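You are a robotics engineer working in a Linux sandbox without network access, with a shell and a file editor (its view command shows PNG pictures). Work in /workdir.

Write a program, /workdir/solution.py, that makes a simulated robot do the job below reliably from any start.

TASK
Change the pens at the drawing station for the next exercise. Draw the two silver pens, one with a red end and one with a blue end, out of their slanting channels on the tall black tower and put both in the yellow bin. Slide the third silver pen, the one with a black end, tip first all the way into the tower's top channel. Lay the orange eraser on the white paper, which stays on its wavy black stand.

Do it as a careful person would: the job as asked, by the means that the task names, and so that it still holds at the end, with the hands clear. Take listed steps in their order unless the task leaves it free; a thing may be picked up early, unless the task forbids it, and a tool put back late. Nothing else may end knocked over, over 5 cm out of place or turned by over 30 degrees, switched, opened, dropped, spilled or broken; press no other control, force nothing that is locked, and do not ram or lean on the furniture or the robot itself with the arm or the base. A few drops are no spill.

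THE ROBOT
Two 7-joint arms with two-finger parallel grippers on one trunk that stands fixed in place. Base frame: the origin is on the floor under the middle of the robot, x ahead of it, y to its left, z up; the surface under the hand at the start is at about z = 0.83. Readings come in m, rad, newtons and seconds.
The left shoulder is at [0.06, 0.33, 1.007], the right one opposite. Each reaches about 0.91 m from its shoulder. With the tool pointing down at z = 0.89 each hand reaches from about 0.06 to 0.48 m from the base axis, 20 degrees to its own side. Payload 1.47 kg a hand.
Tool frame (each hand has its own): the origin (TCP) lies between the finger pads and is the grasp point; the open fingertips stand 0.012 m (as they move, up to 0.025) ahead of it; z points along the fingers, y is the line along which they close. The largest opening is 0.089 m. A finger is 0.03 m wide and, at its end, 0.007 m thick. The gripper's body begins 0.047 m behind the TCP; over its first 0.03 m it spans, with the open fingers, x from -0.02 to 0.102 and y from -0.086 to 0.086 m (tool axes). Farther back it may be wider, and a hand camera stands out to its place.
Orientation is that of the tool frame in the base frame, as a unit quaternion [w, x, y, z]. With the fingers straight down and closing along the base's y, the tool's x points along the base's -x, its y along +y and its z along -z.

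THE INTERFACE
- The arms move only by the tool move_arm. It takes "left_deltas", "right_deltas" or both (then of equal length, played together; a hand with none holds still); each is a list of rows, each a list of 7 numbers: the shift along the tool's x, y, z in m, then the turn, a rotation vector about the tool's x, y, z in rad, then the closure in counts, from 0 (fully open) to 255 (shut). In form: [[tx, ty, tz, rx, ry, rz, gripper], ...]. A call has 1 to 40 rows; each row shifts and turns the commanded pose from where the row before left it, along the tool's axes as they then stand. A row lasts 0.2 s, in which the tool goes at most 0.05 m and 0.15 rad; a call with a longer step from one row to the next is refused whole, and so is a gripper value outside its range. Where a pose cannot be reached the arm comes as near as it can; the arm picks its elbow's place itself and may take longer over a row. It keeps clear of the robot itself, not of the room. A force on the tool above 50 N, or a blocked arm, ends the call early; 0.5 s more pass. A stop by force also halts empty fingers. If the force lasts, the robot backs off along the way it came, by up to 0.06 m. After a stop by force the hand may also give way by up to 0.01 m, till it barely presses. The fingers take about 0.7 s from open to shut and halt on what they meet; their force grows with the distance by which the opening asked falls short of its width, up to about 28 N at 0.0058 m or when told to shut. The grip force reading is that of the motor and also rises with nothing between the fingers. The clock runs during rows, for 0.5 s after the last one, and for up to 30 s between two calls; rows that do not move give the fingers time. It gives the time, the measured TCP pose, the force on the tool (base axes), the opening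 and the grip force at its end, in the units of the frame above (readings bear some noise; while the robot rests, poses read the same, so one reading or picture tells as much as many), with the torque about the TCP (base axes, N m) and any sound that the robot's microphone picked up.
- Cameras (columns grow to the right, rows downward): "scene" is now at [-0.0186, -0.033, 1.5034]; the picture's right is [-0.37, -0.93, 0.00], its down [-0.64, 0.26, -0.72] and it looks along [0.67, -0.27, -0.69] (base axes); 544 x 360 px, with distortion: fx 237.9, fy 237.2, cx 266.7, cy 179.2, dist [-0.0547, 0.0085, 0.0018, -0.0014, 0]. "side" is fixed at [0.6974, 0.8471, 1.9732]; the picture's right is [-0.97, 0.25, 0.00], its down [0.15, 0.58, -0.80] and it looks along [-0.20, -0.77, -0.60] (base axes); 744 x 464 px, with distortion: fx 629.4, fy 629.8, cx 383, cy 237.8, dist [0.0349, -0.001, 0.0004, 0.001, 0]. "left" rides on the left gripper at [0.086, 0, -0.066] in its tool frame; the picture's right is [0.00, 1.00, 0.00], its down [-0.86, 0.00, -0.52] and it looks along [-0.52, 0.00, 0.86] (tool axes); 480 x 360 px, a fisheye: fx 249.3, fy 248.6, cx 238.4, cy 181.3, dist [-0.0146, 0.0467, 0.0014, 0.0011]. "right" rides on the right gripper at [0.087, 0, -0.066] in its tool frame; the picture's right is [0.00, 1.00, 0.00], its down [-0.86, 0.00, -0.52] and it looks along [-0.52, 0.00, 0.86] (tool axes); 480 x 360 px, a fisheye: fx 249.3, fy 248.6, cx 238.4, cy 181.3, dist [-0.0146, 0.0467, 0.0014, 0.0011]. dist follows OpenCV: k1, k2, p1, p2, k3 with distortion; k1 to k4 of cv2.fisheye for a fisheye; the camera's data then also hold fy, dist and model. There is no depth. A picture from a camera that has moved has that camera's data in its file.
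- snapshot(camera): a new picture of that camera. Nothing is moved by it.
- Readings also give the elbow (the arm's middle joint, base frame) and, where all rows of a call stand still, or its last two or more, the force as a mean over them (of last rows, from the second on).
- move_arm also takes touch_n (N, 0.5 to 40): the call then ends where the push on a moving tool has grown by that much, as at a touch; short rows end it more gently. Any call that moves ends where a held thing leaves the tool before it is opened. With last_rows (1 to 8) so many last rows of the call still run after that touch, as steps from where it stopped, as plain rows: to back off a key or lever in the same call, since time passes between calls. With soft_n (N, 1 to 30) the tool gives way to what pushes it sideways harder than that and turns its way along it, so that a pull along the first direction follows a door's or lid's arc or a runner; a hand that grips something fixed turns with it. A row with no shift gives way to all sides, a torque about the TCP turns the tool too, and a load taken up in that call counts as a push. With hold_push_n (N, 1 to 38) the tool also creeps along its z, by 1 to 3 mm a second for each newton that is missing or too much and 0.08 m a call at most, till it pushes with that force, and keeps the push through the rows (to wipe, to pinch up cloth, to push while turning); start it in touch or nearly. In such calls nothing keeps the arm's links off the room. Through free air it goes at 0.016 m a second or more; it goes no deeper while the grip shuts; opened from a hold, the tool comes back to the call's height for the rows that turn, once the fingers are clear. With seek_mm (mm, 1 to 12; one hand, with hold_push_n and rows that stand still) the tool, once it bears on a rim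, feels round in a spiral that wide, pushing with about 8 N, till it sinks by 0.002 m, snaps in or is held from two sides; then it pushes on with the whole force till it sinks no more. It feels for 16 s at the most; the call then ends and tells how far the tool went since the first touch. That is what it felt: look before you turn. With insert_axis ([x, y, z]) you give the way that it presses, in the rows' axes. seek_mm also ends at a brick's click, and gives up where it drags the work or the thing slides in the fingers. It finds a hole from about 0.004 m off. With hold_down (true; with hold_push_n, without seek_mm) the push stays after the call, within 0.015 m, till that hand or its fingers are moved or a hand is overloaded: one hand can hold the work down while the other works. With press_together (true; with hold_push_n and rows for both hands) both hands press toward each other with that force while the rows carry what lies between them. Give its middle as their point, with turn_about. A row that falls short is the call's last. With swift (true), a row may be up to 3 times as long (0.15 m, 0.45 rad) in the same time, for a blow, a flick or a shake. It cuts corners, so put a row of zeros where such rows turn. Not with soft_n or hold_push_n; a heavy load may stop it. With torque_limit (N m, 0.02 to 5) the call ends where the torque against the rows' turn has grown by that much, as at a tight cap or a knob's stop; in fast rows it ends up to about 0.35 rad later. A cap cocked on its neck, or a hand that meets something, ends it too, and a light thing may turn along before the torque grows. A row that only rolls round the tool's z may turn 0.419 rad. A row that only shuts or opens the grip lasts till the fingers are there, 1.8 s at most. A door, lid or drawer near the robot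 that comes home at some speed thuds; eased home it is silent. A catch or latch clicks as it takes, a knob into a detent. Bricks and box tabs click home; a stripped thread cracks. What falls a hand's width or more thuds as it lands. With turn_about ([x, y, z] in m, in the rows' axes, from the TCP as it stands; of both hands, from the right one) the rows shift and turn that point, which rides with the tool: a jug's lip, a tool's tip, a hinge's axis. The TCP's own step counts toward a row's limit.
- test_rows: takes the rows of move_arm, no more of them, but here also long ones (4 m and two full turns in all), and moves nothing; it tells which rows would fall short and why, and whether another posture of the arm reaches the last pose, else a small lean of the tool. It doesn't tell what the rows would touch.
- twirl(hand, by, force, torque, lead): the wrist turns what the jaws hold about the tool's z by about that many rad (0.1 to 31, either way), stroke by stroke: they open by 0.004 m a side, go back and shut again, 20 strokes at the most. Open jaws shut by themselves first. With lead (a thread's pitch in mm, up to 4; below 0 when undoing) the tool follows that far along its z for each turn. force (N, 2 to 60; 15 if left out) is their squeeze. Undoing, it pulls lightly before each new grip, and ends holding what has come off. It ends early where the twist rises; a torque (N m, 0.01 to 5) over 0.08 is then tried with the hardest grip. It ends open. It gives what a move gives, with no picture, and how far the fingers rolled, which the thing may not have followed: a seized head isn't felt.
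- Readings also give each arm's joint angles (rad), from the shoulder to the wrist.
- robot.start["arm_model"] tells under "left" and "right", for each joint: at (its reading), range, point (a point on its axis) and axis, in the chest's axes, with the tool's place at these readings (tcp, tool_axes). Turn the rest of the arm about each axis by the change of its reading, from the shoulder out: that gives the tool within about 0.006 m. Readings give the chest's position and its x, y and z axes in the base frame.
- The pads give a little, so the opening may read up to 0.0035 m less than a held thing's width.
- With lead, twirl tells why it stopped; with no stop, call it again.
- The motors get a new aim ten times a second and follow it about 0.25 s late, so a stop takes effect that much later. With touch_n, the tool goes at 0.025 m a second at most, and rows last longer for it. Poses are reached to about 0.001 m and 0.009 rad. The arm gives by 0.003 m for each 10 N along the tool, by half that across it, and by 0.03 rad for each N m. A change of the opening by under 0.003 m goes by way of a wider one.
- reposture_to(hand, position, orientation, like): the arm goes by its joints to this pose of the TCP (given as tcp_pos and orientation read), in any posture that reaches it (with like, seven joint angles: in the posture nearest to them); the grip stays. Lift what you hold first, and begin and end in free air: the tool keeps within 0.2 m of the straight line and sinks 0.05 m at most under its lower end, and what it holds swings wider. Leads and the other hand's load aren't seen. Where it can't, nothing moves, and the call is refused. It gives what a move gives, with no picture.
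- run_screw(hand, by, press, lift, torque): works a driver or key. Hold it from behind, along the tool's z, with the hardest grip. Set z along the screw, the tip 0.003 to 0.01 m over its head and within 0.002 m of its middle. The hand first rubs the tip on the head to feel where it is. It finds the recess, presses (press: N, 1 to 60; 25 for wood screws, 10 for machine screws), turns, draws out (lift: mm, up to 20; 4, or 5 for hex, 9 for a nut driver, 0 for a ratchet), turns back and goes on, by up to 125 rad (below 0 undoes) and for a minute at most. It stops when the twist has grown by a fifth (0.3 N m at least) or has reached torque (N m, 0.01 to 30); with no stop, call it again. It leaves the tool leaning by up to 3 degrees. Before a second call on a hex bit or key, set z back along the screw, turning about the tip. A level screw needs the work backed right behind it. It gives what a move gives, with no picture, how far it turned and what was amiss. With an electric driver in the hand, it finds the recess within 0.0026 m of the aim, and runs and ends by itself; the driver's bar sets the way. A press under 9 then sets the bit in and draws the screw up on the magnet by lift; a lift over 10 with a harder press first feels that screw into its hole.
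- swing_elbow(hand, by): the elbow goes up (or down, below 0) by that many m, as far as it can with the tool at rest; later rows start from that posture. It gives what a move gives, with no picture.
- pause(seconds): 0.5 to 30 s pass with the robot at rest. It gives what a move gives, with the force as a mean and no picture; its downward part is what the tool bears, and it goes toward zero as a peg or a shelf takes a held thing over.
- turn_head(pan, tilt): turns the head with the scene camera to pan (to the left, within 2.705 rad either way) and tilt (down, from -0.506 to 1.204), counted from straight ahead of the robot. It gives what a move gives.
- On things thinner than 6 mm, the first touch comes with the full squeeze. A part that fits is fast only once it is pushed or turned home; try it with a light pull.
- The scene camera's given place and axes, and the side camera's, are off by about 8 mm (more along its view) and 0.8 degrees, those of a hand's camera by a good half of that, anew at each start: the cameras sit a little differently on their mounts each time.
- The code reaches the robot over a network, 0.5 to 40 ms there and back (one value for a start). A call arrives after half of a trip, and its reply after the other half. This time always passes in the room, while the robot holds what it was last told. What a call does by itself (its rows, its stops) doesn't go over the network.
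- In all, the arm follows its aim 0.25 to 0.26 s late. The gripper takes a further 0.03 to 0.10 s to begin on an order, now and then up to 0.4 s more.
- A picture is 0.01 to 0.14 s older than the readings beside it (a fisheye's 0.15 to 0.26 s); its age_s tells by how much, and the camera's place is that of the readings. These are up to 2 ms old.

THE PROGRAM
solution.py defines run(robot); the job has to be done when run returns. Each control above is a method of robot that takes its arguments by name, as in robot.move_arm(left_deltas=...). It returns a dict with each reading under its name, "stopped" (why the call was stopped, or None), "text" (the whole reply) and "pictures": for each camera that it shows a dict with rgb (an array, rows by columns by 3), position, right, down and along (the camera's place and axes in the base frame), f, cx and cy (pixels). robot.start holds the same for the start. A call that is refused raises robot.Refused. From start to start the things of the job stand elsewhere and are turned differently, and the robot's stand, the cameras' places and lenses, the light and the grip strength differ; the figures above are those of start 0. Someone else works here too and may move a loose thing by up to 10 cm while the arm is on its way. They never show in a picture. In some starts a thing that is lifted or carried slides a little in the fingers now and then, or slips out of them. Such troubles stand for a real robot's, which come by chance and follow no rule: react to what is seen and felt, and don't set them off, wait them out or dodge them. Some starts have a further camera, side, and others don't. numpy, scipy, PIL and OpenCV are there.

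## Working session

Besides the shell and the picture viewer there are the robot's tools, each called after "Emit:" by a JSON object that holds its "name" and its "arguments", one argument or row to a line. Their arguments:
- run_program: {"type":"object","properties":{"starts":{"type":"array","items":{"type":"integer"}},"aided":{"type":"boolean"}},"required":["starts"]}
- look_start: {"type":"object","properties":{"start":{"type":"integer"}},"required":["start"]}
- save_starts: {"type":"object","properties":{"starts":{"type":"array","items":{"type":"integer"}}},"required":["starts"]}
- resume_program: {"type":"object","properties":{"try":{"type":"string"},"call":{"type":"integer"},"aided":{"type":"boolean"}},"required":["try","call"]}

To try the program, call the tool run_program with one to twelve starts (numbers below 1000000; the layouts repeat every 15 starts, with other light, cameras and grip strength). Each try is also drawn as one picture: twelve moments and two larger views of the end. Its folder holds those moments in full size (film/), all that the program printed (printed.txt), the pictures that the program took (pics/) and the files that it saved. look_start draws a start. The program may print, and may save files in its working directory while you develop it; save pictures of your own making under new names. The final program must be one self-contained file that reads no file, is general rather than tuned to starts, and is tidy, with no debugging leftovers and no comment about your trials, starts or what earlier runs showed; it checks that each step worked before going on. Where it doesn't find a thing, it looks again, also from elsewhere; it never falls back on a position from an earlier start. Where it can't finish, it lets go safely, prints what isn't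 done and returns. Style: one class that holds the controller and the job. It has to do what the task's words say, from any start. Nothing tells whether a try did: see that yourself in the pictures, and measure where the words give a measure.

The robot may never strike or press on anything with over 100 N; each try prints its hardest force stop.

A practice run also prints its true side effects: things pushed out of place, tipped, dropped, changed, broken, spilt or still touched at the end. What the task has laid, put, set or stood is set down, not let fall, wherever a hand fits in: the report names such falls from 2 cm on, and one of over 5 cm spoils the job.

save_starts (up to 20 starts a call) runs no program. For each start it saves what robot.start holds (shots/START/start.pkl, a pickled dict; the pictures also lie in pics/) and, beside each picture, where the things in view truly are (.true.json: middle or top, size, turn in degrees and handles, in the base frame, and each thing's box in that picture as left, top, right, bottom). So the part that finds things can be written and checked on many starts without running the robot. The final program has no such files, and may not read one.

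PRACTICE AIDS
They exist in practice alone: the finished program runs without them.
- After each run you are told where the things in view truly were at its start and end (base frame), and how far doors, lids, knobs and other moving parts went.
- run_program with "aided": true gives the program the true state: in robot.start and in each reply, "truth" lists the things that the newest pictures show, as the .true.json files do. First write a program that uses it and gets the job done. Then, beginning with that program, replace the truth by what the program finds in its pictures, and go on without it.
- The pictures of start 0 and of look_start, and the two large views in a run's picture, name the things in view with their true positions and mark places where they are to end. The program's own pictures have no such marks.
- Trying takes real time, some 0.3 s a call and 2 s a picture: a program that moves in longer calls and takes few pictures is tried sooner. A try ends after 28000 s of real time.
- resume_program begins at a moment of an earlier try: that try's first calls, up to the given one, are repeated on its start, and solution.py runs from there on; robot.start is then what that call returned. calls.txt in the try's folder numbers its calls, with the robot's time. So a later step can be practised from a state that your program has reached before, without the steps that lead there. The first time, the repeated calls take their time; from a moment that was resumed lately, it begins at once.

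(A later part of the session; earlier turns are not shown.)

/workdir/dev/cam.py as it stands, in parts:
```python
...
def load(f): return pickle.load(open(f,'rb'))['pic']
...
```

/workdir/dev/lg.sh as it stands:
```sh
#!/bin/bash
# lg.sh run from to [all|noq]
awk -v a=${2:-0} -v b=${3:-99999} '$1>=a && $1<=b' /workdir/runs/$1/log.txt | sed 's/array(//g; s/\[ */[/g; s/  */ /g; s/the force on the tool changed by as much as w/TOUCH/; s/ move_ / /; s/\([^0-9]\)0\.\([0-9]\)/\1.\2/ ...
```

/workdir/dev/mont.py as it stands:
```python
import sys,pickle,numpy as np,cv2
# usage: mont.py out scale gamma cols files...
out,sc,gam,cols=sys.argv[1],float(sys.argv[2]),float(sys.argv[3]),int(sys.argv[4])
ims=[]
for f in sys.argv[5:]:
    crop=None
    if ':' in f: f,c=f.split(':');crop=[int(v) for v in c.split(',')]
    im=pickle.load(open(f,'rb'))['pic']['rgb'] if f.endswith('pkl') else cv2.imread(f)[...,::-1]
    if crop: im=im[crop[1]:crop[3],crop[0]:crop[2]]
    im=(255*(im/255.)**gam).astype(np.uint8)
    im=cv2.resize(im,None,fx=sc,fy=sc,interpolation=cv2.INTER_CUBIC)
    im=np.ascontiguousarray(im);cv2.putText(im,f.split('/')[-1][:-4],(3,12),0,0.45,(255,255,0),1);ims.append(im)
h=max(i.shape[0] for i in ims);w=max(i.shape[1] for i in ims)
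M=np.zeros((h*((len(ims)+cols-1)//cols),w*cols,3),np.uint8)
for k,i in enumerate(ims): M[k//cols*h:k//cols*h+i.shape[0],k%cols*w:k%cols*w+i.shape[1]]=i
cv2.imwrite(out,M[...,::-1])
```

Emit:
{"name": "run_program", "arguments": {
  "starts": [1,4,6,7,8,12],
  "aided": true
}}

```text
start 1: the program ran to its end; ended at 1089 s after 858 calls; force stops 0; side effects: pen was dropped, not set down; pen was dropped, not set down; eraser was dropped, not set down; pen was dropped, not set down; eraser was let fall 7 cm into its place; picture: runs/016_start1/film.png
truly, at the start (base frame, m): red plotting pen middle [0.675, -0.415, 1.187], turned -29.0 degrees; parts bin middle [0.378, -0.479, 0.892], turned 134.0 degrees; blue plotting pen middle [0.677, -0.412, 1.129], turned 35.0 degrees; black plotting pen middle [0.4, -0.162, 0.839], turned 90.0 degrees; top pen channel top [0.741, -0.413, 1.162], turned 0.0 degrees; eraser middle [0.312, -0.216, 0.836], turned -43.0 degrees; white paper middle [0.663, -0.06, 0.969]; aluminium cube middle [0.439, 0.339, 0.85], turned 89.0 degrees; aluminium cube middle [0.439, 0.297, 0.85], turned 91.0 degrees; aluminium cube middle [0.439, 0.255, 0.85], turned 90.0 degrees; aluminium cube middle [0.481, 0.339, 0.85], turned 89.0 degrees; aluminium cube middle [0.481, 0.297, 0.85], turned 91.0 degrees; aluminium cube middle [0.481, 0.255, 0.85], turned 89.0 degrees; silver cube tray middle [0.481, 0.297, 0.835], turned 90.0 degrees; aluminium cube middle [0.523, 0.339, 0.85], turned 91.0 degrees; aluminium cube middle [0.523, 0.297, 0.85], turned 90.0 degrees
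truly, at the end (base frame, m): red plotting pen middle [0.398, -0.454, 0.843], turned 8.0 degrees; parts bin middle [0.376, -0.479, 0.892], turned 133.0 degrees; blue plotting pen middle [0.384, -0.484, 0.843], turned -160.0 degrees; black plotting pen middle [0.403, -0.44, 0.853], turned -81.0 degrees; top pen channel top [0.741, -0.413, 1.162], turned 0.0 degrees; eraser middle [0.607, -0.218, 0.999], turned 93.0 degrees; white paper middle [0.663, -0.06, 0.969]; aluminium cube middle [0.636, -0.452, 0.971], turned 90.0 degrees; aluminium cube middle [0.439, 0.339, 0.85], turned 89.0 degrees; aluminium cube middle [0.439, 0.297, 0.85], turned 91.0 degrees; aluminium cube middle [0.439, 0.255, 0.85], turned 90.0 degrees; aluminium cube middle [0.481, 0.339, 0.85], turned 89.0 degrees; aluminium cube middle [0.481, 0.297, 0.85], turned 91.0 degrees; aluminium cube middle [0.481, 0.255, 0.85], turned 89.0 degrees; silver cube tray middle [0.481, 0.297, 0.835], turned 90.0 degrees; aluminium cube middle [0.523, 0.339, 0.85], turned 91.0 degrees
truly, parts that move: reference pin slides from 0 (shut) to 35 (open) mm: 0 at the start, 0 to 0 on the way, 0 at the end
Setback: the red pen slipped out of the fingers
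Setback: the blue pen did not come out with the fingers
Setback: the fingers missed the blue pen
Setback: the fingers missed the blue pen
Setback: the blue pen does not show in the bin
Setback: the black pen slipped out of the fingers
Setback: the arm does not reach a pose
Setback: the arm does not reach a pose
Setback: the arm does not reach a pose
Setback: the arm does not reach a pose
Setback: the arm does not reach a pose
Setback: the arm does not reach a pose
Setback: the arm does not reach a pose
Setback: the arm does not reach a pose
Setback: the eraser slipped out of the fingers
Setback: the eraser slipped out of the fingers
Setback: the eraser slipped out of the fingers
Setback: the eraser was not found
Setback: the eraser was not found
Setback: the eraser was not found
Setback: the eraser was not found
Setback: the eraser was not found
Setback: the eraser was not found
Not done: the black pen is not all the way in the top channel; the eraser is not on the paper

start 4: the program ran to its end; ended at 928 s after 695 calls; force stops 0; side effects: pen is still touched; pen was dropped, not set down; pen was dropped, not set down; eraser was dropped, not set down; picture: runs/016_start4/film.png
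truly, at the start (base frame, m): red plotting pen middle [0.675, -0.465, 1.187], turned -29.0 degrees; parts bin middle [0.416, -0.498, 0.892], turned 104.0 degrees; blue plotting pen middle [0.677, -0.462, 1.129], turned 35.0 degrees; black plotting pen middle [0.4, -0.212, 0.839], turned 90.0 degrees; top pen channel top [0.741, -0.463, 1.162], turned 0.0 degrees; eraser middle [0.317, -0.104, 0.836], turned 115.0 degrees; white paper middle [0.663, -0.11, 0.969]; aluminium cube middle [0.439, 0.289, 0.85], turned 89.0 degrees; aluminium cube middle [0.439, 0.247, 0.85], turned 91.0 degrees; aluminium cube middle [0.481, 0.289, 0.85], turned 89.0 degrees; aluminium cube middle [0.439, 0.205, 0.85], turned 90.0 degrees; aluminium cube middle [0.481, 0.247, 0.85], turned 91.0 degrees; aluminium cube middle [0.481, 0.205, 0.85], turned 89.0 degrees; aluminium cube middle [0.523, 0.289, 0.85], turned 91.0 degrees; silver cube tray middle [0.481, 0.247, 0.835], turned 90.0 degrees; aluminium cube middle [0.523, 0.247, 0.85], turned 90.0 degrees
truly, at the end (base frame, m): red plotting pen middle [0.447, -0.533, 0.843], turned 15.0 degrees; parts bin middle [0.428, -0.491, 0.892], turned 107.0 degrees; blue plotting pen middle [0.677, -0.465, 1.187], turned 132.0 degrees; black plotting pen middle [0.134, -0.274, 0.749], turned 14.0 degrees; top pen channel top [0.741, -0.463, 1.162], turned 0.0 degrees; eraser middle [0.648, -0.126, 0.97], turned 24.0 degrees; white paper middle [0.663, -0.113, 0.969]; reference pin middle [0.714, -0.265, 1.459], slid to 0.0 (shut 0.0, open 0.035); aluminium cube middle [0.439, 0.289, 0.85], turned 89.0 degrees; aluminium cube middle [0.439, 0.247, 0.85], turned 91.0 degrees; aluminium cube middle [0.481, 0.289, 0.85], turned 89.0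 degrees; aluminium cube middle [0.439, 0.205, 0.85], turned 90.0 degrees; aluminium cube middle [0.481, 0.247, 0.85], turned 91.0 degrees; aluminium cube middle [0.481, 0.205, 0.85], turned 89.0 degrees; aluminium cube middle [0.523, 0.289, 0.85], turned 91.0 degrees; silver cube tray middle [0.481, 0.247, 0.835], turned 90.0 degrees
truly, parts that move: reference pin slides from 0 (shut) to 35 (open) mm: 0 at the start, 0 to 0 on the way, 0 at the end
Setback: the red pen slipped out of the fingers
Setback: the blue pen slipped out of the fingers
Setback: the black pen slipped out of the fingers
Setback: the black pen slipped out of the fingers
Setback: the black pen was not found
Setback: the black pen was not found
Setback: the black pen was not found
Setback: the black pen was not found
Setback: the hand cannot be lined up with the black pen
Setback: the black pen is not all the way in the channel
Setback: the black pen is not all the way in the channel
Setback: the eraser slipped out of the fingers
Setback: the eraser slipped out of the fingers
Not done: the black pen is not all the way in the top channel

start 6: the program ran to its end; ended at 1938 s after 1679 calls; force stops 0; side effects: pen on the floor; pen was dropped, not set down; pen was dropped, not set down; picture: runs/016_start6/film.png
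truly, at the start (base frame, m): red plotting pen middle [0.725, -0.465, 1.187], turned -29.0 degrees; parts bin middle [0.447, -0.514, 0.892], turned 98.0 degrees; blue plotting pen middle [0.727, -0.462, 1.129], turned 35.0 degrees; black plotting pen middle [0.45, -0.212, 0.839], turned 90.0 degrees; top pen channel top [0.791, -0.463, 1.162], turned 0.0 degrees; eraser middle [0.385, -0.088, 0.836], turned 41.0 degrees; white paper middle [0.713, -0.11, 0.969]; aluminium cube middle [0.489, 0.289, 0.85], turned 89.0 degrees; aluminium cube middle [0.489, 0.247, 0.85], turned 91.0 degrees; aluminium cube middle [0.489, 0.205, 0.85], turned 90.0 degrees; aluminium cube middle [0.531, 0.289, 0.85], turned 89.0 degrees; aluminium cube middle [0.531, 0.247, 0.85], turned 91.0 degrees; aluminium cube middle [0.531, 0.205, 0.85], turned 89.0 degrees
truly, at the end (base frame, m): red plotting pen middle [0.437, -0.537, 0.843], turned -13.0 degrees; parts bin middle [0.446, -0.517, 0.892], turned 98.0 degrees; blue plotting pen middle [0.318, -0.438, 0.838], turned 108.0 degrees; black plotting pen middle [0.284, -0.119, 0.009], turned -97.0 degrees; top pen channel top [0.791, -0.463, 1.162], turned 0.0 degrees; eraser middle [0.385, -0.088, 0.836], turned 41.0 degrees; white paper middle [0.713, -0.11, 0.969]; reference pin middle [0.764, -0.265, 1.459], slid to 0.0 (shut 0.0, open 0.035); aluminium cube middle [0.686, -0.502, 0.971], turned 90.0 degrees; aluminium cube middle [0.489, 0.289, 0.85], turned 89.0 degrees; aluminium cube middle [0.489, 0.247, 0.85], turned 91.0 degrees; aluminium cube middle [0.489, 0.205, 0.85], turned 90.0 degrees; aluminium cube middle [0.531, 0.289, 0.85], turned 89.0 degrees; aluminium cube middle [0.531, 0.247, 0.85], turned 91.0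 degrees; aluminium cube middle [0.531, 0.205, 0.85], turned 89.0 degrees
truly, parts that move: reference pin slides from 0 (shut) to 35 (open) mm: 0 at the start, 0 to 0 on the way, 0 at the end
Setback: the red pen slipped out of the fingers
Setback: the blue pen slipped out of the fingers
Setback: the blue pen was not found
Setback: the hand cannot be lined up with the blue pen
Setback: the arm does not reach a pose
Setback: the arm does not reach a pose
Setback: the arm does not reach a pose
Setback: the arm does not reach a pose
Setback: the black pen slipped out of the fingers
Setback: the black pen was not found
Setback: the black pen was not found
Setback: the black pen was not found
Setback: the black pen was not found
Setback: the black pen was not found
Setback: the black pen was not found
Setback: the black pen was not found
Setback: the arm does not reach a pose
Setback: the arm does not reach a pose
Setback: the arm does not reach a pose
Setback: the arm does not reach a pose
Setback: the arm does not reach a pose
Setback: the arm does not reach a pose
Setback: the arm does not reach a pose
Setback: the arm does not reach a pose
Setback: the arm does not reach a pose
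Setback: the arm does not reach a pose
Not done: the black pen is not all the way in the top channel; the eraser is not on the paper

start 7: the program ran to its end; ended at 517 s after 434 calls; force stops 0; side effects: pen on the floor; picture: runs/016_start7/film.png
truly, at the start (base frame, m): red plotting pen middle [0.725, -0.465, 1.187], turned -29.0 degrees; parts bin middle [0.422, -0.564, 0.892], turned 100.0 degrees; blue plotting pen middle [0.727, -0.462, 1.129], turned 35.0 degrees; black plotting pen middle [0.45, -0.212, 0.839], turned 90.0 degrees; top pen channel top [0.791, -0.463, 1.162], turned 0.0 degrees; eraser middle [0.371, -0.301, 0.836], turned -41.0 degrees; white paper middle [0.713, -0.11, 0.969]; aluminium cube middle [0.489, 0.289, 0.85], turned 89.0 degrees; aluminium cube middle [0.489, 0.247, 0.85], turned 91.0 degrees; aluminium cube middle [0.489, 0.205, 0.85], turned 90.0 degrees; aluminium cube middle [0.531, 0.289, 0.85], turned 89.0 degrees; aluminium cube middle [0.531, 0.247, 0.85], turned 91.0 degrees; aluminium cube middle [0.531, 0.205, 0.85], turned 89.0 degrees
truly, at the end (base frame, m): red plotting pen middle [0.438, -0.584, 0.843], turned -167.0 degrees; parts bin middle [0.422, -0.564, 0.892], turned 100.0 degrees; blue plotting pen middle [0.43, -0.54, 0.843], turned -78.0 degrees; black plotting pen middle [0.228, -0.161, 0.009], turned 142.0 degrees; top pen channel top [0.791, -0.463, 1.162], turned 0.0 degrees; eraser middle [0.371, -0.301, 0.836], turned -41.0 degrees; white paper middle [0.713, -0.11, 0.969]; reference pin middle [0.764, -0.265, 1.459], slid to 0.0 (shut 0.0, open 0.035); aluminium cube middle [0.686, -0.502, 0.971], turned 90.0 degrees; aluminium cube middle [0.489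, 0.289, 0.85], turned 89.0 degrees; aluminium cube middle [0.489, 0.247, 0.85], turned 91.0 degrees; aluminium cube middle [0.489, 0.205, 0.85], turned 90.0 degrees; aluminium cube middle [0.531, 0.289, 0.85], turned 89.0 degrees; aluminium cube middle [0.531, 0.247, 0.85], turned 91.0 degrees; aluminium cube middle [0.531, 0.205, 0.85], turned 89.0 degrees
truly, parts that move: reference pin slides from 0 (shut) to 35 (open) mm: 0 at the start, 0 to 0 on the way, 0 at the end
Setback: the red pen slipped out of the fingers
Setback: the black pen slipped out of the fingers
Setback: the black pen was not found
Setback: the black pen was not found
Setback: the arm does not reach a pose
Setback: the arm does not reach a pose
Setback: the arm does not reach a pose
Setback: the arm does not reach a pose
Setback: the arm does not reach a pose
Setback: the arm does not reach a pose
Setback: the arm does not reach a pose
Setback: the arm does not reach a pose
Setback: the arm does not reach a pose
Setback: the arm does not reach a pose
Setback: the arm does not reach a pose
Setback: the arm does not reach a pose
Setback: the arm does not reach a pose
Setback: the arm does not reach a pose
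Setback: the arm does not reach a pose
Not done: the black pen is not all the way in the top channel; the eraser is not on the paper

start 8: the program ran to its end; ended at 617 s after 450 calls; force stops 0; side effects: pen was dropped, not set down; pen was dropped, not set down; eraser was dropped, not set down; picture: runs/016_start8/film.png
truly, at the start (base frame, m): red plotting pen middle [0.675, -0.415, 1.187], turned -29.0 degrees; parts bin middle [0.432, -0.412, 0.892], turned 72.0 degrees; blue plotting pen middle [0.677, -0.412, 1.129], turned 35.0 degrees; black plotting pen middle [0.4, -0.162, 0.839], turned 90.0 degrees; top pen channel top [0.741, -0.413, 1.162], turned 0.0 degrees; eraser middle [0.482, -0.009, 0.836], turned -54.0 degrees; white paper middle [0.663, -0.06, 0.969]; aluminium cube middle [0.439, 0.339, 0.85], turned 89.0 degrees; aluminium cube middle [0.439, 0.297, 0.85], turned 91.0 degrees; aluminium cube middle [0.439, 0.255, 0.85], turned 90.0 degrees; aluminium cube middle [0.481, 0.339, 0.85], turned 89.0 degrees; aluminium cube middle [0.481, 0.297, 0.85], turned 91.0 degrees; aluminium cube middle [0.481, 0.255, 0.85], turned 89.0 degrees; silver cube tray middle [0.481, 0.297, 0.835], turned 90.0 degrees; aluminium cube middle [0.523, 0.339, 0.85], turned 91.0 degrees; aluminium cube middle [0.523, 0.297, 0.85], turned 90.0 degrees
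truly, at the end (base frame, m): red plotting pen middle [0.388, -0.429, 0.843], turned 129.0 degrees; parts bin middle [0.43, -0.418, 0.892], turned 73.0 degrees; blue plotting pen middle [0.465, -0.394, 0.843], turned -3.0 degrees; black plotting pen middle [0.677, -0.412, 1.187], turned 95.0 degrees; top pen channel top [0.741, -0.413, 1.162], turned 0.0 degrees; eraser middle [0.643, -0.084, 0.972], turned -64.0 degrees; white paper middle [0.663, -0.059, 0.969]; reference pin middle [0.714, -0.215, 1.459], slid to 0.0 (shut 0.0, open 0.035); aluminium cube middle [0.439, 0.339, 0.85], turned 89.0 degrees; aluminium cube middle [0.439, 0.297, 0.85], turned 91.0 degrees; aluminium cube middle [0.439, 0.255, 0.85], turned 90.0 degrees; aluminium cube middle [0.481, 0.339, 0.85], turned 89.0 degrees; aluminium cube middle [0.481, 0.297, 0.85], turned 91.0 degrees; aluminium cube middle [0.481, 0.255, 0.85], turned 89.0 degrees; silver cube tray middle [0.481, 0.297, 0.835], turned 90.0 degrees; aluminium cube middle [0.523, 0.339, 0.85], turned 91.0 degrees
truly, parts that move: reference pin slides from 0 (shut) to 35 (open) mm: 0 at the start, 0 to 0 on the way, 0 at the end
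Setback: the red pen slipped out of the fingers
Setback: the pen does not go down into the bin
Setback: the fingers missed the red pen
Setback: the blue pen slipped out of the fingers
Setback: the black pen slipped out of the fingers
Setback: the black pen does not sit well in the fingers
Setback: the black pen slipped out of the fingers
Setback: the eraser slipped out of the fingers
The job is done.

start 12: the program ran to its end; ended at 922 s after 761 calls; force stops 0; side effects: pen on the floor; eraser on the floor; pen was dropped, not set down; eraser was dropped, not set down; pen was dropped, not set down; picture: runs/016_start12/film.png
truly, at the start (base frame, m): red plotting pen middle [0.725, -0.515, 1.187], turned -29.0 degrees; parts bin middle [0.516, -0.507, 0.892], turned 179.0 degrees; blue plotting pen middle [0.727, -0.512, 1.129], turned 35.0 degrees; black plotting pen middle [0.45, -0.262, 0.839], turned 90.0 degrees; top pen channel top [0.791, -0.513, 1.162], turned 0.0 degrees; eraser middle [0.354, -0.25, 0.836], turned 111.0 degrees; white paper middle [0.713, -0.16, 0.969]; aluminium cube middle [0.489, 0.239, 0.85], turned 89.0 degrees; aluminium cube middle [0.489, 0.197, 0.85], turned 91.0 degrees; aluminium cube middle [0.531, 0.239, 0.85], turned 89.0 degrees; aluminium cube middle [0.489, 0.155, 0.85], turned 90.0 degrees
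truly, at the end (base frame, m): red plotting pen middle [-0.116, -0.834, 0.009], turned -82.0 degrees; parts bin middle [0.516, -0.507, 0.892], turned 179.0 degrees; blue plotting pen middle [0.493, -0.521, 0.843], turned 179.0 degrees; black plotting pen middle [0.727, -0.512, 1.187], turned -147.0 degrees; top pen channel top [0.791, -0.513, 1.162], turned 0.0 degrees; eraser middle [0.278, -0.181, 0.006], turned 107.0 degrees; white paper middle [0.713, -0.16, 0.969]; reference pin middle [0.764, -0.315, 1.459], slid to 0.0 (shut 0.0, open 0.035); aluminium cube middle [0.489, 0.239, 0.85], turned 89.0 degrees; aluminium cube middle [0.686, -0.552, 0.971], turned 90.0 degrees; aluminium cube middle [0.489, 0.197, 0.85], turned 91.0 degrees; aluminium cube middle [0.531, 0.239, 0.85], turned 89.0 degrees; aluminium cube middle [0.489, 0.155, 0.85], turned 90.0 degrees
truly, parts that move: reference pin slides from 0 (shut) to 35 (open) mm: 0 at the start, 0 to 0 on the way, 0 at the end
Setback: the red pen slipped out of the fingers
Setback: the red pen slipped out of the fingers
Setback: the red pen was not found
Setback: the red pen was not found
Setback: the red pen was not found
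Setback: the red pen was not found
Setback: the red pen was not found
Setback: the red pen was not found
Setback: the red pen was not found
Setback: the black pen slipped out of the fingers
Setback: the fingers missed the black pen
Setback: the black pen slipped out of the fingers
Setback: the eraser slipped out of the fingers
Setback: the eraser was not found
Setback: the arm does not reach a pose
Setback: the arm does not reach a pose
Setback: the arm does not reach a pose
Setback: the arm does not reach a pose
Setback: the arm does not reach a pose
Setback: the arm does not reach a pose
Setback: the arm does not reach a pose
Not done: the red pen is not in the bin; the eraser is not on the paper
```

```bash
cd /workdir && cat > dev/drops.py <<'EOF'
import sys,re,glob,pickle,numpy as np
np.set_printoptions(precision=2,suppress=True)
for r in sys.argv[1:]:
  for d in sorted(glob.glob(f'/workdir/runs/{r}*')):
    L=open(d+'/log.txt').read().split('\n')
    tw=[np.array(l.split('[')[1].split(']')[0].split(),float)/1000 for l in L if ' TOWER ' in l][0];o=np.r_[tw[:2],0.83]
    for i,l in enumerate(L):
        m=re.search(r'FAIL \w+ the (\w+)( pen)? (slipped|did not come)',l)
        if not m: continue
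        k=m.group(1);j=i
        forced=False
        while j>0 and 'RET' not in L[j] and not (j<i and 'FAIL' in L[j] and 'forced' not in L[j] and L[j].split()[0]!=l.split()[0]) and i-j<14:
            if 'forced' in L[j]: forced=True;break
            j-=1
        if not forced: j=i
        while 'move_' not in L[j]: j-=1
        p=np.array(L[j].split('[')[1].split(']')[0].split(),float)
        land=None
        for x in L[i:]:
            m2=re.search(r'LOOK v(\d+)',x)
            if m2:
                T={t['name'].split()[0]:t for t in pickle.load(open(f'{d}/v{m2.group(1)}.pkl','rb'))['truth'] or []}
                if k in T: land=np.array(T[k]['centre'])-o,T[k].get('tilt'),m2.group(1);break
                if float(x.split()[0])>float(l.split()[0])+60: break
        print(d[-7:],l.split()[0],k,'forced' if forced else 'REAL',L[j].split()[1][-22:],p-o,'->',land)
EOF
python3 dev/drops.py 009 011 016; for s in 1 7 12 6; do dev/lg.sh 016_start$s 0 9999 all | grep -B6 -m1 'does not reach' | cut -c1-170; echo; done
```

```text
_start0 81.3 red REAL ut_in_bin>travel>reach [-0.32 -0.13  0.25] -> (array([-0.19, -0.15,  0.05]), 113, '014')
_start0 443.2 blue REAL ut_in_bin>travel>reach [-0.13  0.18  0.25] -> (array([-0.13,  0.25,  0.01]), 89, '068')
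_start0 729.1 eraser REAL ay_eraser>travel>reach [-0.02  0.33  0.27] -> (array([-0.15,  0.37,  0.01]), 0, '107')
_start0 172.1 black REAL slide_in>travel>reach [-0.12  0.14  0.33] -> (array([-0.02,  0.27,  0.01]), 89, '018')
start11 110.5 blue REAL ut_in_bin>travel>reach [-0.24  0.04  0.29] -> (array([-0.33, -0.02,  0.01]), 89, '011')
_start9 142.8 black REAL slide_in>travel>reach [-0.2   0.21  0.25] -> (array([-0.23,  0.15,  0.04]), 59, '014')
_start1 71.1 red forced ut_in_bin>travel>reach [-0.17 -0.01  0.27] -> (array([-0.2 , -0.04,  0.01]), 89, '008')
_start1 116.8 blue REAL ut>push_home>back_away [-0.02  0.08  0.33] -> (array([-0.02, -0.03,  0.01]), 89, '010')
_start1 412.9 black forced slide_in>travel>reach [-0.15  0.02  0.45] -> (array([-0.2 , -0.03,  0.02]), 77, '053')
_start1 603.7 eraser REAL ay_eraser>pick_up>rise [-0.28  0.23  0.25] -> (array([-0.29,  0.2 ,  0.01]), 0, '082')
_start1 669.6 eraser forced ay_eraser>travel>reach [-0.08  0.28  0.27] -> (array([0.02, 0.17, 0.01]), 0, '089')
_start1 738.4 eraser forced ay_eraser>travel>reach [0.02 0.23 0.26] -> (array([0.01, 0.2 , 0.17]), 0, '096')
start12 60.6 red REAL ut_in_bin>travel>reach [-0.21  0.05  0.34] -> (array([-0.33,  0.07,  0.01]), 89, '008')
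start12 98.4 red REAL clear_pen>pick_up>rise [-0.33  0.03  0.08] -> (array([-0.77, -0.32, -0.82]), 89, '015')
start12 633.9 black forced load_pen>pick_up>rise [-0.2   0.27  0.19] -> (array([-0.24,  0.27,  0.01]), 89, '131')
start12 730.9 black forced slide_in>travel>reach [-0.18  0.17  0.36] -> (array([-0.15,  0.35,  0.01]), 89, '140')
start12 819.8 eraser REAL ay_eraser>pick_up>rise [-0.29  0.3   0.12] -> (array([-0.37,  0.33, -0.82]), 180, '148')
_start4 63.5 red forced ut_in_bin>travel>reach [-0.21  0.05  0.34] -> (array([-0.17, -0.08,  0.01]), 89, '008')
_start4 102.8 blue forced ut_in_bin>travel>reach [-0.12 -0.01  0.25] -> (array([-0.22,  0.01,  0.01]), 89, '010')
_start4 133.9 black forced slide_in>travel>reach [-0.17  0.08  0.39] -> (array([-0.34,  0.15,  0.01]), 88, '012')
_start4 182.0 black forced lay_aside>travel>reach [-0.2   0.21  0.25] -> (array([-0.47,  0.19, -0.08]), 89, '020')
_start4 182.0 black forced lay_aside>travel>reach [-0.2   0.21  0.25] -> (array([-0.47,  0.19, -0.08]), 89, '020')
_start4 836.0 eraser forced ay_eraser>pick_up>rise [-0.28  0.35  0.25] -> (array([-0.25,  0.38,  0.01]), 180, '133')
_start4 871.9 eraser forced ay_eraser>pick_up>rise [-0.25  0.36  0.16] -> (array([-0.26,  0.38,  0.01]), 0, '138')
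_start6 66.5 red forced ut_in_bin>travel>reach [-0.13 -0.05  0.25] -> (array([-0.21, -0.07,  0.01]), 89, '008')
_start6 103.8 blue forced ut_in_bin>travel>reach [-0.16 -0.01  0.27] -> (array([-0.33,  0.03,  0.01]), 88, '010')
_start6 1472.1 black forced load_pen>pick_up>rise [-0.2   0.18  0.22] -> (array([-0.36,  0.34, -0.82]), 89, '266')
_start7 62.2 red forced ut_in_bin>travel>reach [-0.21  0.05  0.34] -> (array([-0.22, -0.  ,  0.01]), 89, '008')
_start7 216.9 black forced load_pen>pick_up>rise [-0.2   0.21  0.25] -> (array([-0.42,  0.3 , -0.82]), 89, '023')
_start8 60.4 red forced ut_in_bin>travel>reach [-0.2   0.01  0.36] -> (array([-0.13, -0.06,  0.05]), 60, '008')
_start8 366.0 blue forced ut_in_bin>travel>reach [-0.19  0.01  0.34] -> (array([-0.13,  0.02,  0.01]), 89, '052')
_start8 388.7 black REAL load_pen>pick_up>rise [-0.17  0.21  0.11] -> (array([-0.15,  0.25,  0.01]), 89, '054')
_start8 476.6 black forced slide_in>travel>reach [-0.17  0.13  0.33] -> (array([-0.11,  0.25,  0.01]), 89, '064')
_start8 569.2 eraser forced ay_eraser>travel>reach [-0.09  0.4   0.26] -> (array([-0.09,  0.43,  0.01]), 180, '073')
509.2 line_up>travel>reach [.394 .258 1.091] q [.9 .4 .3 1.3 -.6 1.1 1.3] F [.6, -.5, .0] w .0382 
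510.1 travel>reach>raise_elbow swing [.394 .258 1.091] q [.9 .4 .3 1.3 -.6 1.1 1.3] F [1.4, -1.3, -.5] w .0382 
510.8 line_up>travel>reach [.394 .258 1.091] q [.9 .4 .3 1.3 -.6 1.1 1.3] F [1.1, -.5, -1.3] w .0382 
511.6 travel>reach>raise_elbow swing [.394 .258 1.091] q [.9 .4 .3 1.3 -.6 1.1 1.3] F [.2, -1.5, -.5] w .0382 
512.3 line_up>travel>reach [.394 .258 1.091] q [.9 .4 .3 1.3 -.6 1.1 1.3] F [.6, -1.4, -1.0] w .0382 
513.1 travel>reach>raise_elbow swing [.394 .258 1.091] q [.9 .4 .3 1.3 -.6 1.1 1.3] F [.8, -1.3, -.6] w .0382 
513.1 FAIL load_pen the arm does not reach a pose

409.1 confirm_pen>travel>reach [.426 -.569 1.144] q [1.9 -.6 -1.8 1.1 2.6 -1.7 -3.1] F [-.4, .3, -.8] w .0378 
410.0 travel>reach>raise_elbow swing [.426 -.569 1.144] q [1.9 -.6 -1.8 1.1 2.6 -1.7 -3.1] F [-.9, .1, 1.0] w .0378 
410.7 confirm_pen>travel>reach [.425 -.573 1.143] q [1.8 -.6 -1.8 1.1 2.6 -1.6 -3.1] F [.4, 1.2, -1.0] w .0378 
411.5 travel>reach>raise_elbow swing [.425 -.573 1.143] q [1.8 -.6 -1.8 1.1 2.6 -1.6 -3.1] F [.6, -.5, .5] w .0378 
412.3 confirm_pen>travel>reach [.425 -.577 1.142] q [1.8 -.6 -1.8 1.1 2.6 -1.7 -3.1] F [1.2, -.5, .0] w .0378 
413.1 travel>reach>raise_elbow swing [.425 -.577 1.142] q [1.8 -.6 -1.8 1.1 2.6 -1.7 -3.1] F [.0, -.1, .2] w .0378 
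413.1 FAIL load_pen the arm does not reach a pose

890.4 look_at>travel>reach [.565 -.266 1.225] q [3.1 -.6 -2.2 .5 2.3 -1.7 -2.8] F [.4, .0, -.2] w .0002 
891.2 travel>reach>raise_elbow swing [.565 -.267 1.224] q [3. -.6 -2.2 .5 2.3 -1.7 -2.8] F [.1, .8, -.1] w .0002 
891.9 look_at>travel>reach [.565 -.264 1.224] q [3.1 -.6 -2.1 .5 2.3 -1.7 -2.8] F [-.4, .1, -.1] w .0002 
892.8 travel>reach>raise_elbow swing [.565 -.264 1.224] q [3.1 -.6 -2.1 .5 2.3 -1.7 -2.8] F [-.1, .0, -.4] w .0002 
893.5 look_at>travel>reach [.566 -.261 1.224] q [3.1 -.6 -2.2 .5 2.3 -1.7 -2.8] F [-.2, .3, -.3] w .0002 
894.3 travel>reach>raise_elbow swing [.566 -.261 1.224] q [3.1 -.6 -2.2 .5 2.3 -1.7 -2.8] F [-.5, .6, .0] w .0002 
894.3 FAIL is_seen_on_paper the arm does not reach a pose

1344.5 confirm_pen>travel>reach [.104 -.446 1.067] q [-3.1 2. 3. 2.7 -.5 2. .3] F [-.2, -.5, .1] w .0379 
1345.3 travel>reach>raise_elbow swing [.104 -.446 1.067] q [-3.1 2. 3. 2.7 -.5 2. .3] F [.1, .2, .6] w .0379 
1346.0 confirm_pen>travel>reach [.104 -.446 1.067] q [-3.1 2. 3. 2.7 -.5 2. .3] F [-1.0, .4, .6] w .0379 
1346.9 travel>reach>raise_elbow swing [.104 -.446 1.067] q [-3.1 2. 3. 2.7 -.5 2. .3] F [.0, 1.4, 1.3] w .0379 
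1347.6 confirm_pen>travel>reach [.104 -.446 1.067] q [-3.1 2. 3. 2.7 -.5 2. .3] F [-.4, -.2, .3] w .0379 
1348.4 travel>reach>raise_elbow swing [.104 -.446 1.067] q [-3.1 2. 3. 2.7 -.5 2. .3] F [.7, .1, .1] w .0379 
1348.4 FAIL clear_pen the arm does not reach a pose
```

```bash
cd /workdir && f(){ dev/lg.sh $1 $2 $3 all | grep ' q \[' | sed 's/ F \[.*//; s/[a-z_]*>travel>reach/R/; s/travel>reach>raise_elbow swing/S/; s/[a-z_]*>travel>rise/U/' | awk '{k=$0; sub(/^[^ ]* /,"",k); if(k!=p) print; p=k}' | cut -c1-110; }; f 016_start7 340 409 | tail -32; echo; f 016_start12 862 890 | head -24; python3 -c "
import pickle;d=pickle.load(open('shots/0/start.pkl','rb'));print([j['range'] for j in d['arm_model']['right']['joints']] if 'joints' in d['arm_model']['right'] else d['arm_model']['right'])"
```

```text
342.8 R [.326 -.36 1.079] q [-.5 -1.1 .2 2.6 .3 1.3 -.4]
343.8 S [.326 -.36 1.079] q [-.4 -1.1 .1 2.6 .2 1.2 -.3]
346.8 R [.439 -.362 1.06 ] q [-.3 -.8 .2 2.6 .3 .8 -.3]
347.6 S [.439 -.362 1.059] q [-.3 -.8 .2 2.6 .3 .8 -.3]
350.2 U [.438 -.361 1.079] q [-.4 -.8 .2 2.6 .3 .8 -.3]
351.6 R [.525 -.343 1.038] q [-.3 -.5 .3 2.6 .4 .3 -.3]
354.5 U [.527 -.341 1.079] q [-.3 -.5 .3 2.5 .3 .4 -.3]
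355.9 R [.406 -.276 1.012] q [-0. -1.1 .4 3.1 .5 .3 -.2]
357.1 S [.407 -.276 1.012] q [.1 -1.1 .2 3.1 .2 .2 0. ]
360.6 U [.407 -.276 1.082] q [0. -1.1 .2 2.9 .1 .5 0. ]
361.7 R [.473 -.301 1.011] q [.1 -.7 0. 2.9 .1 0. -.1]
364.0 U [.472 -.301 1.082] q [0. -.8 .1 2.8 .1 .3 -.1]
366.9 R [.342 -.251 1.011] q [.9 -1.6 -.4 3.1 -1.1 1. 1. ]
367.9 S [.342 -.251 1.011] q [.7 -1.5 -.3 3.1 -.9 .9 .9]
370.2 U [.342 -.249 1.08 ] q [.8 -1.4 -.2 2.9 -.8 1. .8]
371.5 R [.368 -.238 1.062] q [.9 -1.1 -.3 2.7 -.6 1.1 .7]
372.6 S [.368 -.238 1.062] q [.6 -1. -.1 2.7 -.4 .9 .5]
375.0 U [.368 -.237 1.081] q [.6 -1. -.1 2.7 -.4 1. .5]
376.9 R [.527 -.206 .986] q [-.8 -.5 1. 2.8 -.5 -.5 .8]
380.9 U [.526 -.206 1.08 ] q [-0. -.5 .2 2.6 -.7 -0. .8]
382.2 R [.428 -.144 .989] q [-.2 -.7 .6 3. -.7 -.2 1. ]
384.7 S [.428 -.143 .99 ] q [.2 -.4 .7 2.8 1.3 -.4 -.6]
388.1 U [.43 -.143 1.081] q [.6 -.4 .3 2.4 2.1 -.5 -1.7]
389.2 R [.399 -.078 .99 ] q [.3 -.2 .9 2.6 1.7 -.6 -.8]
391.9 U [.4 -.079 1.078] q [.5 -.3 .6 2.3 2.1 -.7 -1.5]
393.6 R [.456 -.209 .991] q [-.3 -.7 .9 2.7 2. .1 -1.4]
395.0 S [.456 -.209 .991] q [-.1 -.5 .6 2.6 2.5 -0. -2.2]
397.6 U [.455 -.208 1.08 ] q [.4 -.5 .2 2.4 2.5 -.4 -2.2]
399.2 R [.37 -.077 1.06 ] q [.8 -.2 .1 2. 2.8 -.9 -2.4]
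402.0 U [.37 -.077 1.081] q [.8 -.2 .1 1.9 2.8 -1. -2.4]
404.9 R [.427 -.535 1.145] q [1.8 -.6 -1.6 1.2 2.5 -1.7 -2.9]
405.8 S [.427 -.535 1.145] q [1.8 -.5 -1.8 1.2 2.6 -1.6 -3. ]

863.9 S [.43 -.184 .99 ] q [.5 -.4 .4 2.9 1.3 -.5 -.7]
866.5 U [.429 -.184 1.08 ] q [.7 -.5 .2 2.5 2.1 -.6 -1.7]
868.6 R [.369 -.49 1.061] q [.9 -.8 -.8 2.2 2.3 -1.1 -2.6]
869.8 S [.369 -.49 1.06 ] q [.5 -.6 -.7 2.2 2.7 -.9 -3. ]
871.8 U [.369 -.49 1.08 ] q [.5 -.6 -.7 2.1 2.7 -1. -2.9]
873.4 R [.526 -.386 1.037] q [1.1 -.3 -1. 2.1 2.5 -.6 -2.6]
875.6 U [.526 -.386 1.08 ] q [1.2 -.4 -1. 2. 2.5 -.7 -2.6]
878.4 R [.527 -.248 .987] q [.7 -.2 -.3 2.8 .8 -.5 -.5]
881.1 U [.527 -.249 1.079] q [.5 -.3 -0. 2.4 1.9 -.4 -1.7]
883.7 R [.39 -.622 1.049] q [.9 -.8 -1.1 2. 2.2 -1. -2.8]
884.7 S [.39 -.622 1.049] q [.8 -.7 -1.1 2. 2.4 -.9 -3. ]
887.1 U [.391 -.622 1.08 ] q [.9 -.7 -1.1 1.9 2.4 -1. -2.9]
{'at': [0.97023, -0.42516, -0.17802, 1.16431, -0.10402, 2.39285, -2.4096], 'range': [[-3.05433, 3.05433], [-2.02458, 2.05949], [-3.05433, 3.05433], [-0.05236, 3.15905], [-3.05433, 3.05433], [-1.65806, 3.10669], [-3.05433, 3.05433]], 'point': [[0.06, -0.33, 0.0], [0.06, -0.33, 0.0], [-0.0083, -0.4297, 0.2669], [0.026, -0.3961, 0.2882], [0.1632, -0.2848, 0.5917], [0.1632, -0.2848, 0.5917], [0.2196, -0.2338, 0.4948]], 'axis': [[0.0, 0.0, 1.0], [-0.825, 0.5652, 0.0], [-0.2331, -0.3403, 0.911], [-0.7208, 0.6893, 0.073], [0.5074, 0.4529, 0.733], [-0.6679, 0.7443, 0.0025], [-0.0011, 0.0024, -1.0]], 'slides': [False, False, False, False, False, False, False], 'tcp': [0.2195, -0.2335, 0.345], 'tool_axes': [[-1.0, 0.0006, 0.0011], [0.0006, 1.0, 0.0024], [-0.0011, 0.0024, -1.0]]}
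```

```bash
cd /workdir && dev/lg.sh 016_start4 182 830 | grep -E 'SPOT3|FAIL|RET|PLAN' | cut -c1-130 | tail -22; echo;  dev/lg.sh 016_start6 103 1340 | grep -E 'SPOT|FAIL|RET|PLAN' | grep -v 'SPOT [a-z ]*False' | cut -c1-130 | head -14; cd runs; python3 ../dev/mont.py /tmp/m.png 1 0.85 3 016_start6/v010.pkl 016_start6/v013.pkl 016_start1/v053.pkl 016_start1/v096.pkl 016_start4/v012.pkl 016_start12/v008.pkl
```

```text
590.3 PLAN black pen 35.47 [.459 -.46 .876] z [0. .342 -.94 ] yaw 0 room .011
618.8 SPOT3 black pen False ([.134, -.274, .749], 14.0, 89)
641.8 SPOT3 black pen ([.424, -.465, .839]), -176, 0) ([.134, -.274, .749], 14.0, 89)
641.8 RET drag_clear None
641.8 PLAN black pen 8.12 [.47 -.466 .862] z [-.186 .157 -.97 ] yaw -175 room .0022
675.1 SPOT3 black pen ([.423, -.464, .839]), -176, 0) ([.134, -.274, .749], 14.0, 89)
675.1 FAIL load_pen the hand cannot be lined up with the black pen
675.1 PLAN black pen 8.12 [.469 -.465 .862] z [-.185 .159 -.97 ] yaw -175 room .0018
704.1 SPOT3 black pen False ([.134, -.274, .749], 14.0, 89)
726.9 SPOT3 black pen ([.424, -.466, .839]), -175, 0) ([.134, -.274, .749], 14.0, 89)
726.9 PLAN black pen 8.12 [.469 -.466 .862] z [-.188 .156 -.97 ] yaw -174 room .0024
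736.7 PLAN black pen 2.87 [.465 -.466 .86 ] z [-.015 .173 -.985] yaw -175 room -.0005
760.1 RET spot_pen_in_hand [.042 0. .021]
783.0 RET push_home True
789.9 RET is_seen_home False
789.9 FAIL load_pen the black pen is not all the way in the channel
801.6 RET push_home True
809.9 RET is_seen_home False
809.9 FAIL load_pen the black pen is not all the way in the channel
816.0 PLAN paper .0 [.638 -.126 .994] z [0. 0. -1.] yaw 19 room .0596
816.0 PLAN eraser .43 [.323 -.11 .855] z [0. 0. -1.] yaw 117 room .0105
825.9 PLAN eraser .41 [.32 -.112 .855] z [0. 0. -1.] yaw 114 room .0105

103.8 FAIL clear_pen the blue pen slipped out of the fingers
110.0 SPOT bin ([.444, -.518, .83 ]), 8) ([.446, -.517, .892], 98.0, 0)
110.0 SPOT blue pen ([.316, -.428, .839]), -170) ([.318, -.438, .838], 108.0, 88)
110.0 RET is_seen_in_bin False
115.9 SPOT blue pen ([.315, -.439, .839]), 17) ([.318, -.438, .838], 108.0, 88)
123.8 SPOT3 blue pen False ([.318, -.438, .838], 108.0, 88)
126.5 SPOT blue pen ([.435, -.531, .839]), -14) ([.318, -.438, .838], 108.0, 88)
133.6 SPOT3 blue pen False ([.318, -.438, .838], 108.0, 88)
137.0 SPOT blue pen ([.388, -.742, .839]), 73) ([.318, -.438, .838], 108.0, 88)
144.4 SPOT3 blue pen False ([.318, -.438, .838], 108.0, 88)
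147.7 SPOT blue pen ([.316, -.425, .839]), -172) ([.318, -.438, .838], 108.0, 88)
155.1 SPOT3 blue pen False ([.318, -.438, .838], 108.0, 88)
159.0 SPOT blue pen ([.582, -.585, .839]), -85) ([.318, -.438, .838], 108.0, 88)
167.1 SPOT3 blue pen False ([.318, -.438, .838], 108.0, 88)
```

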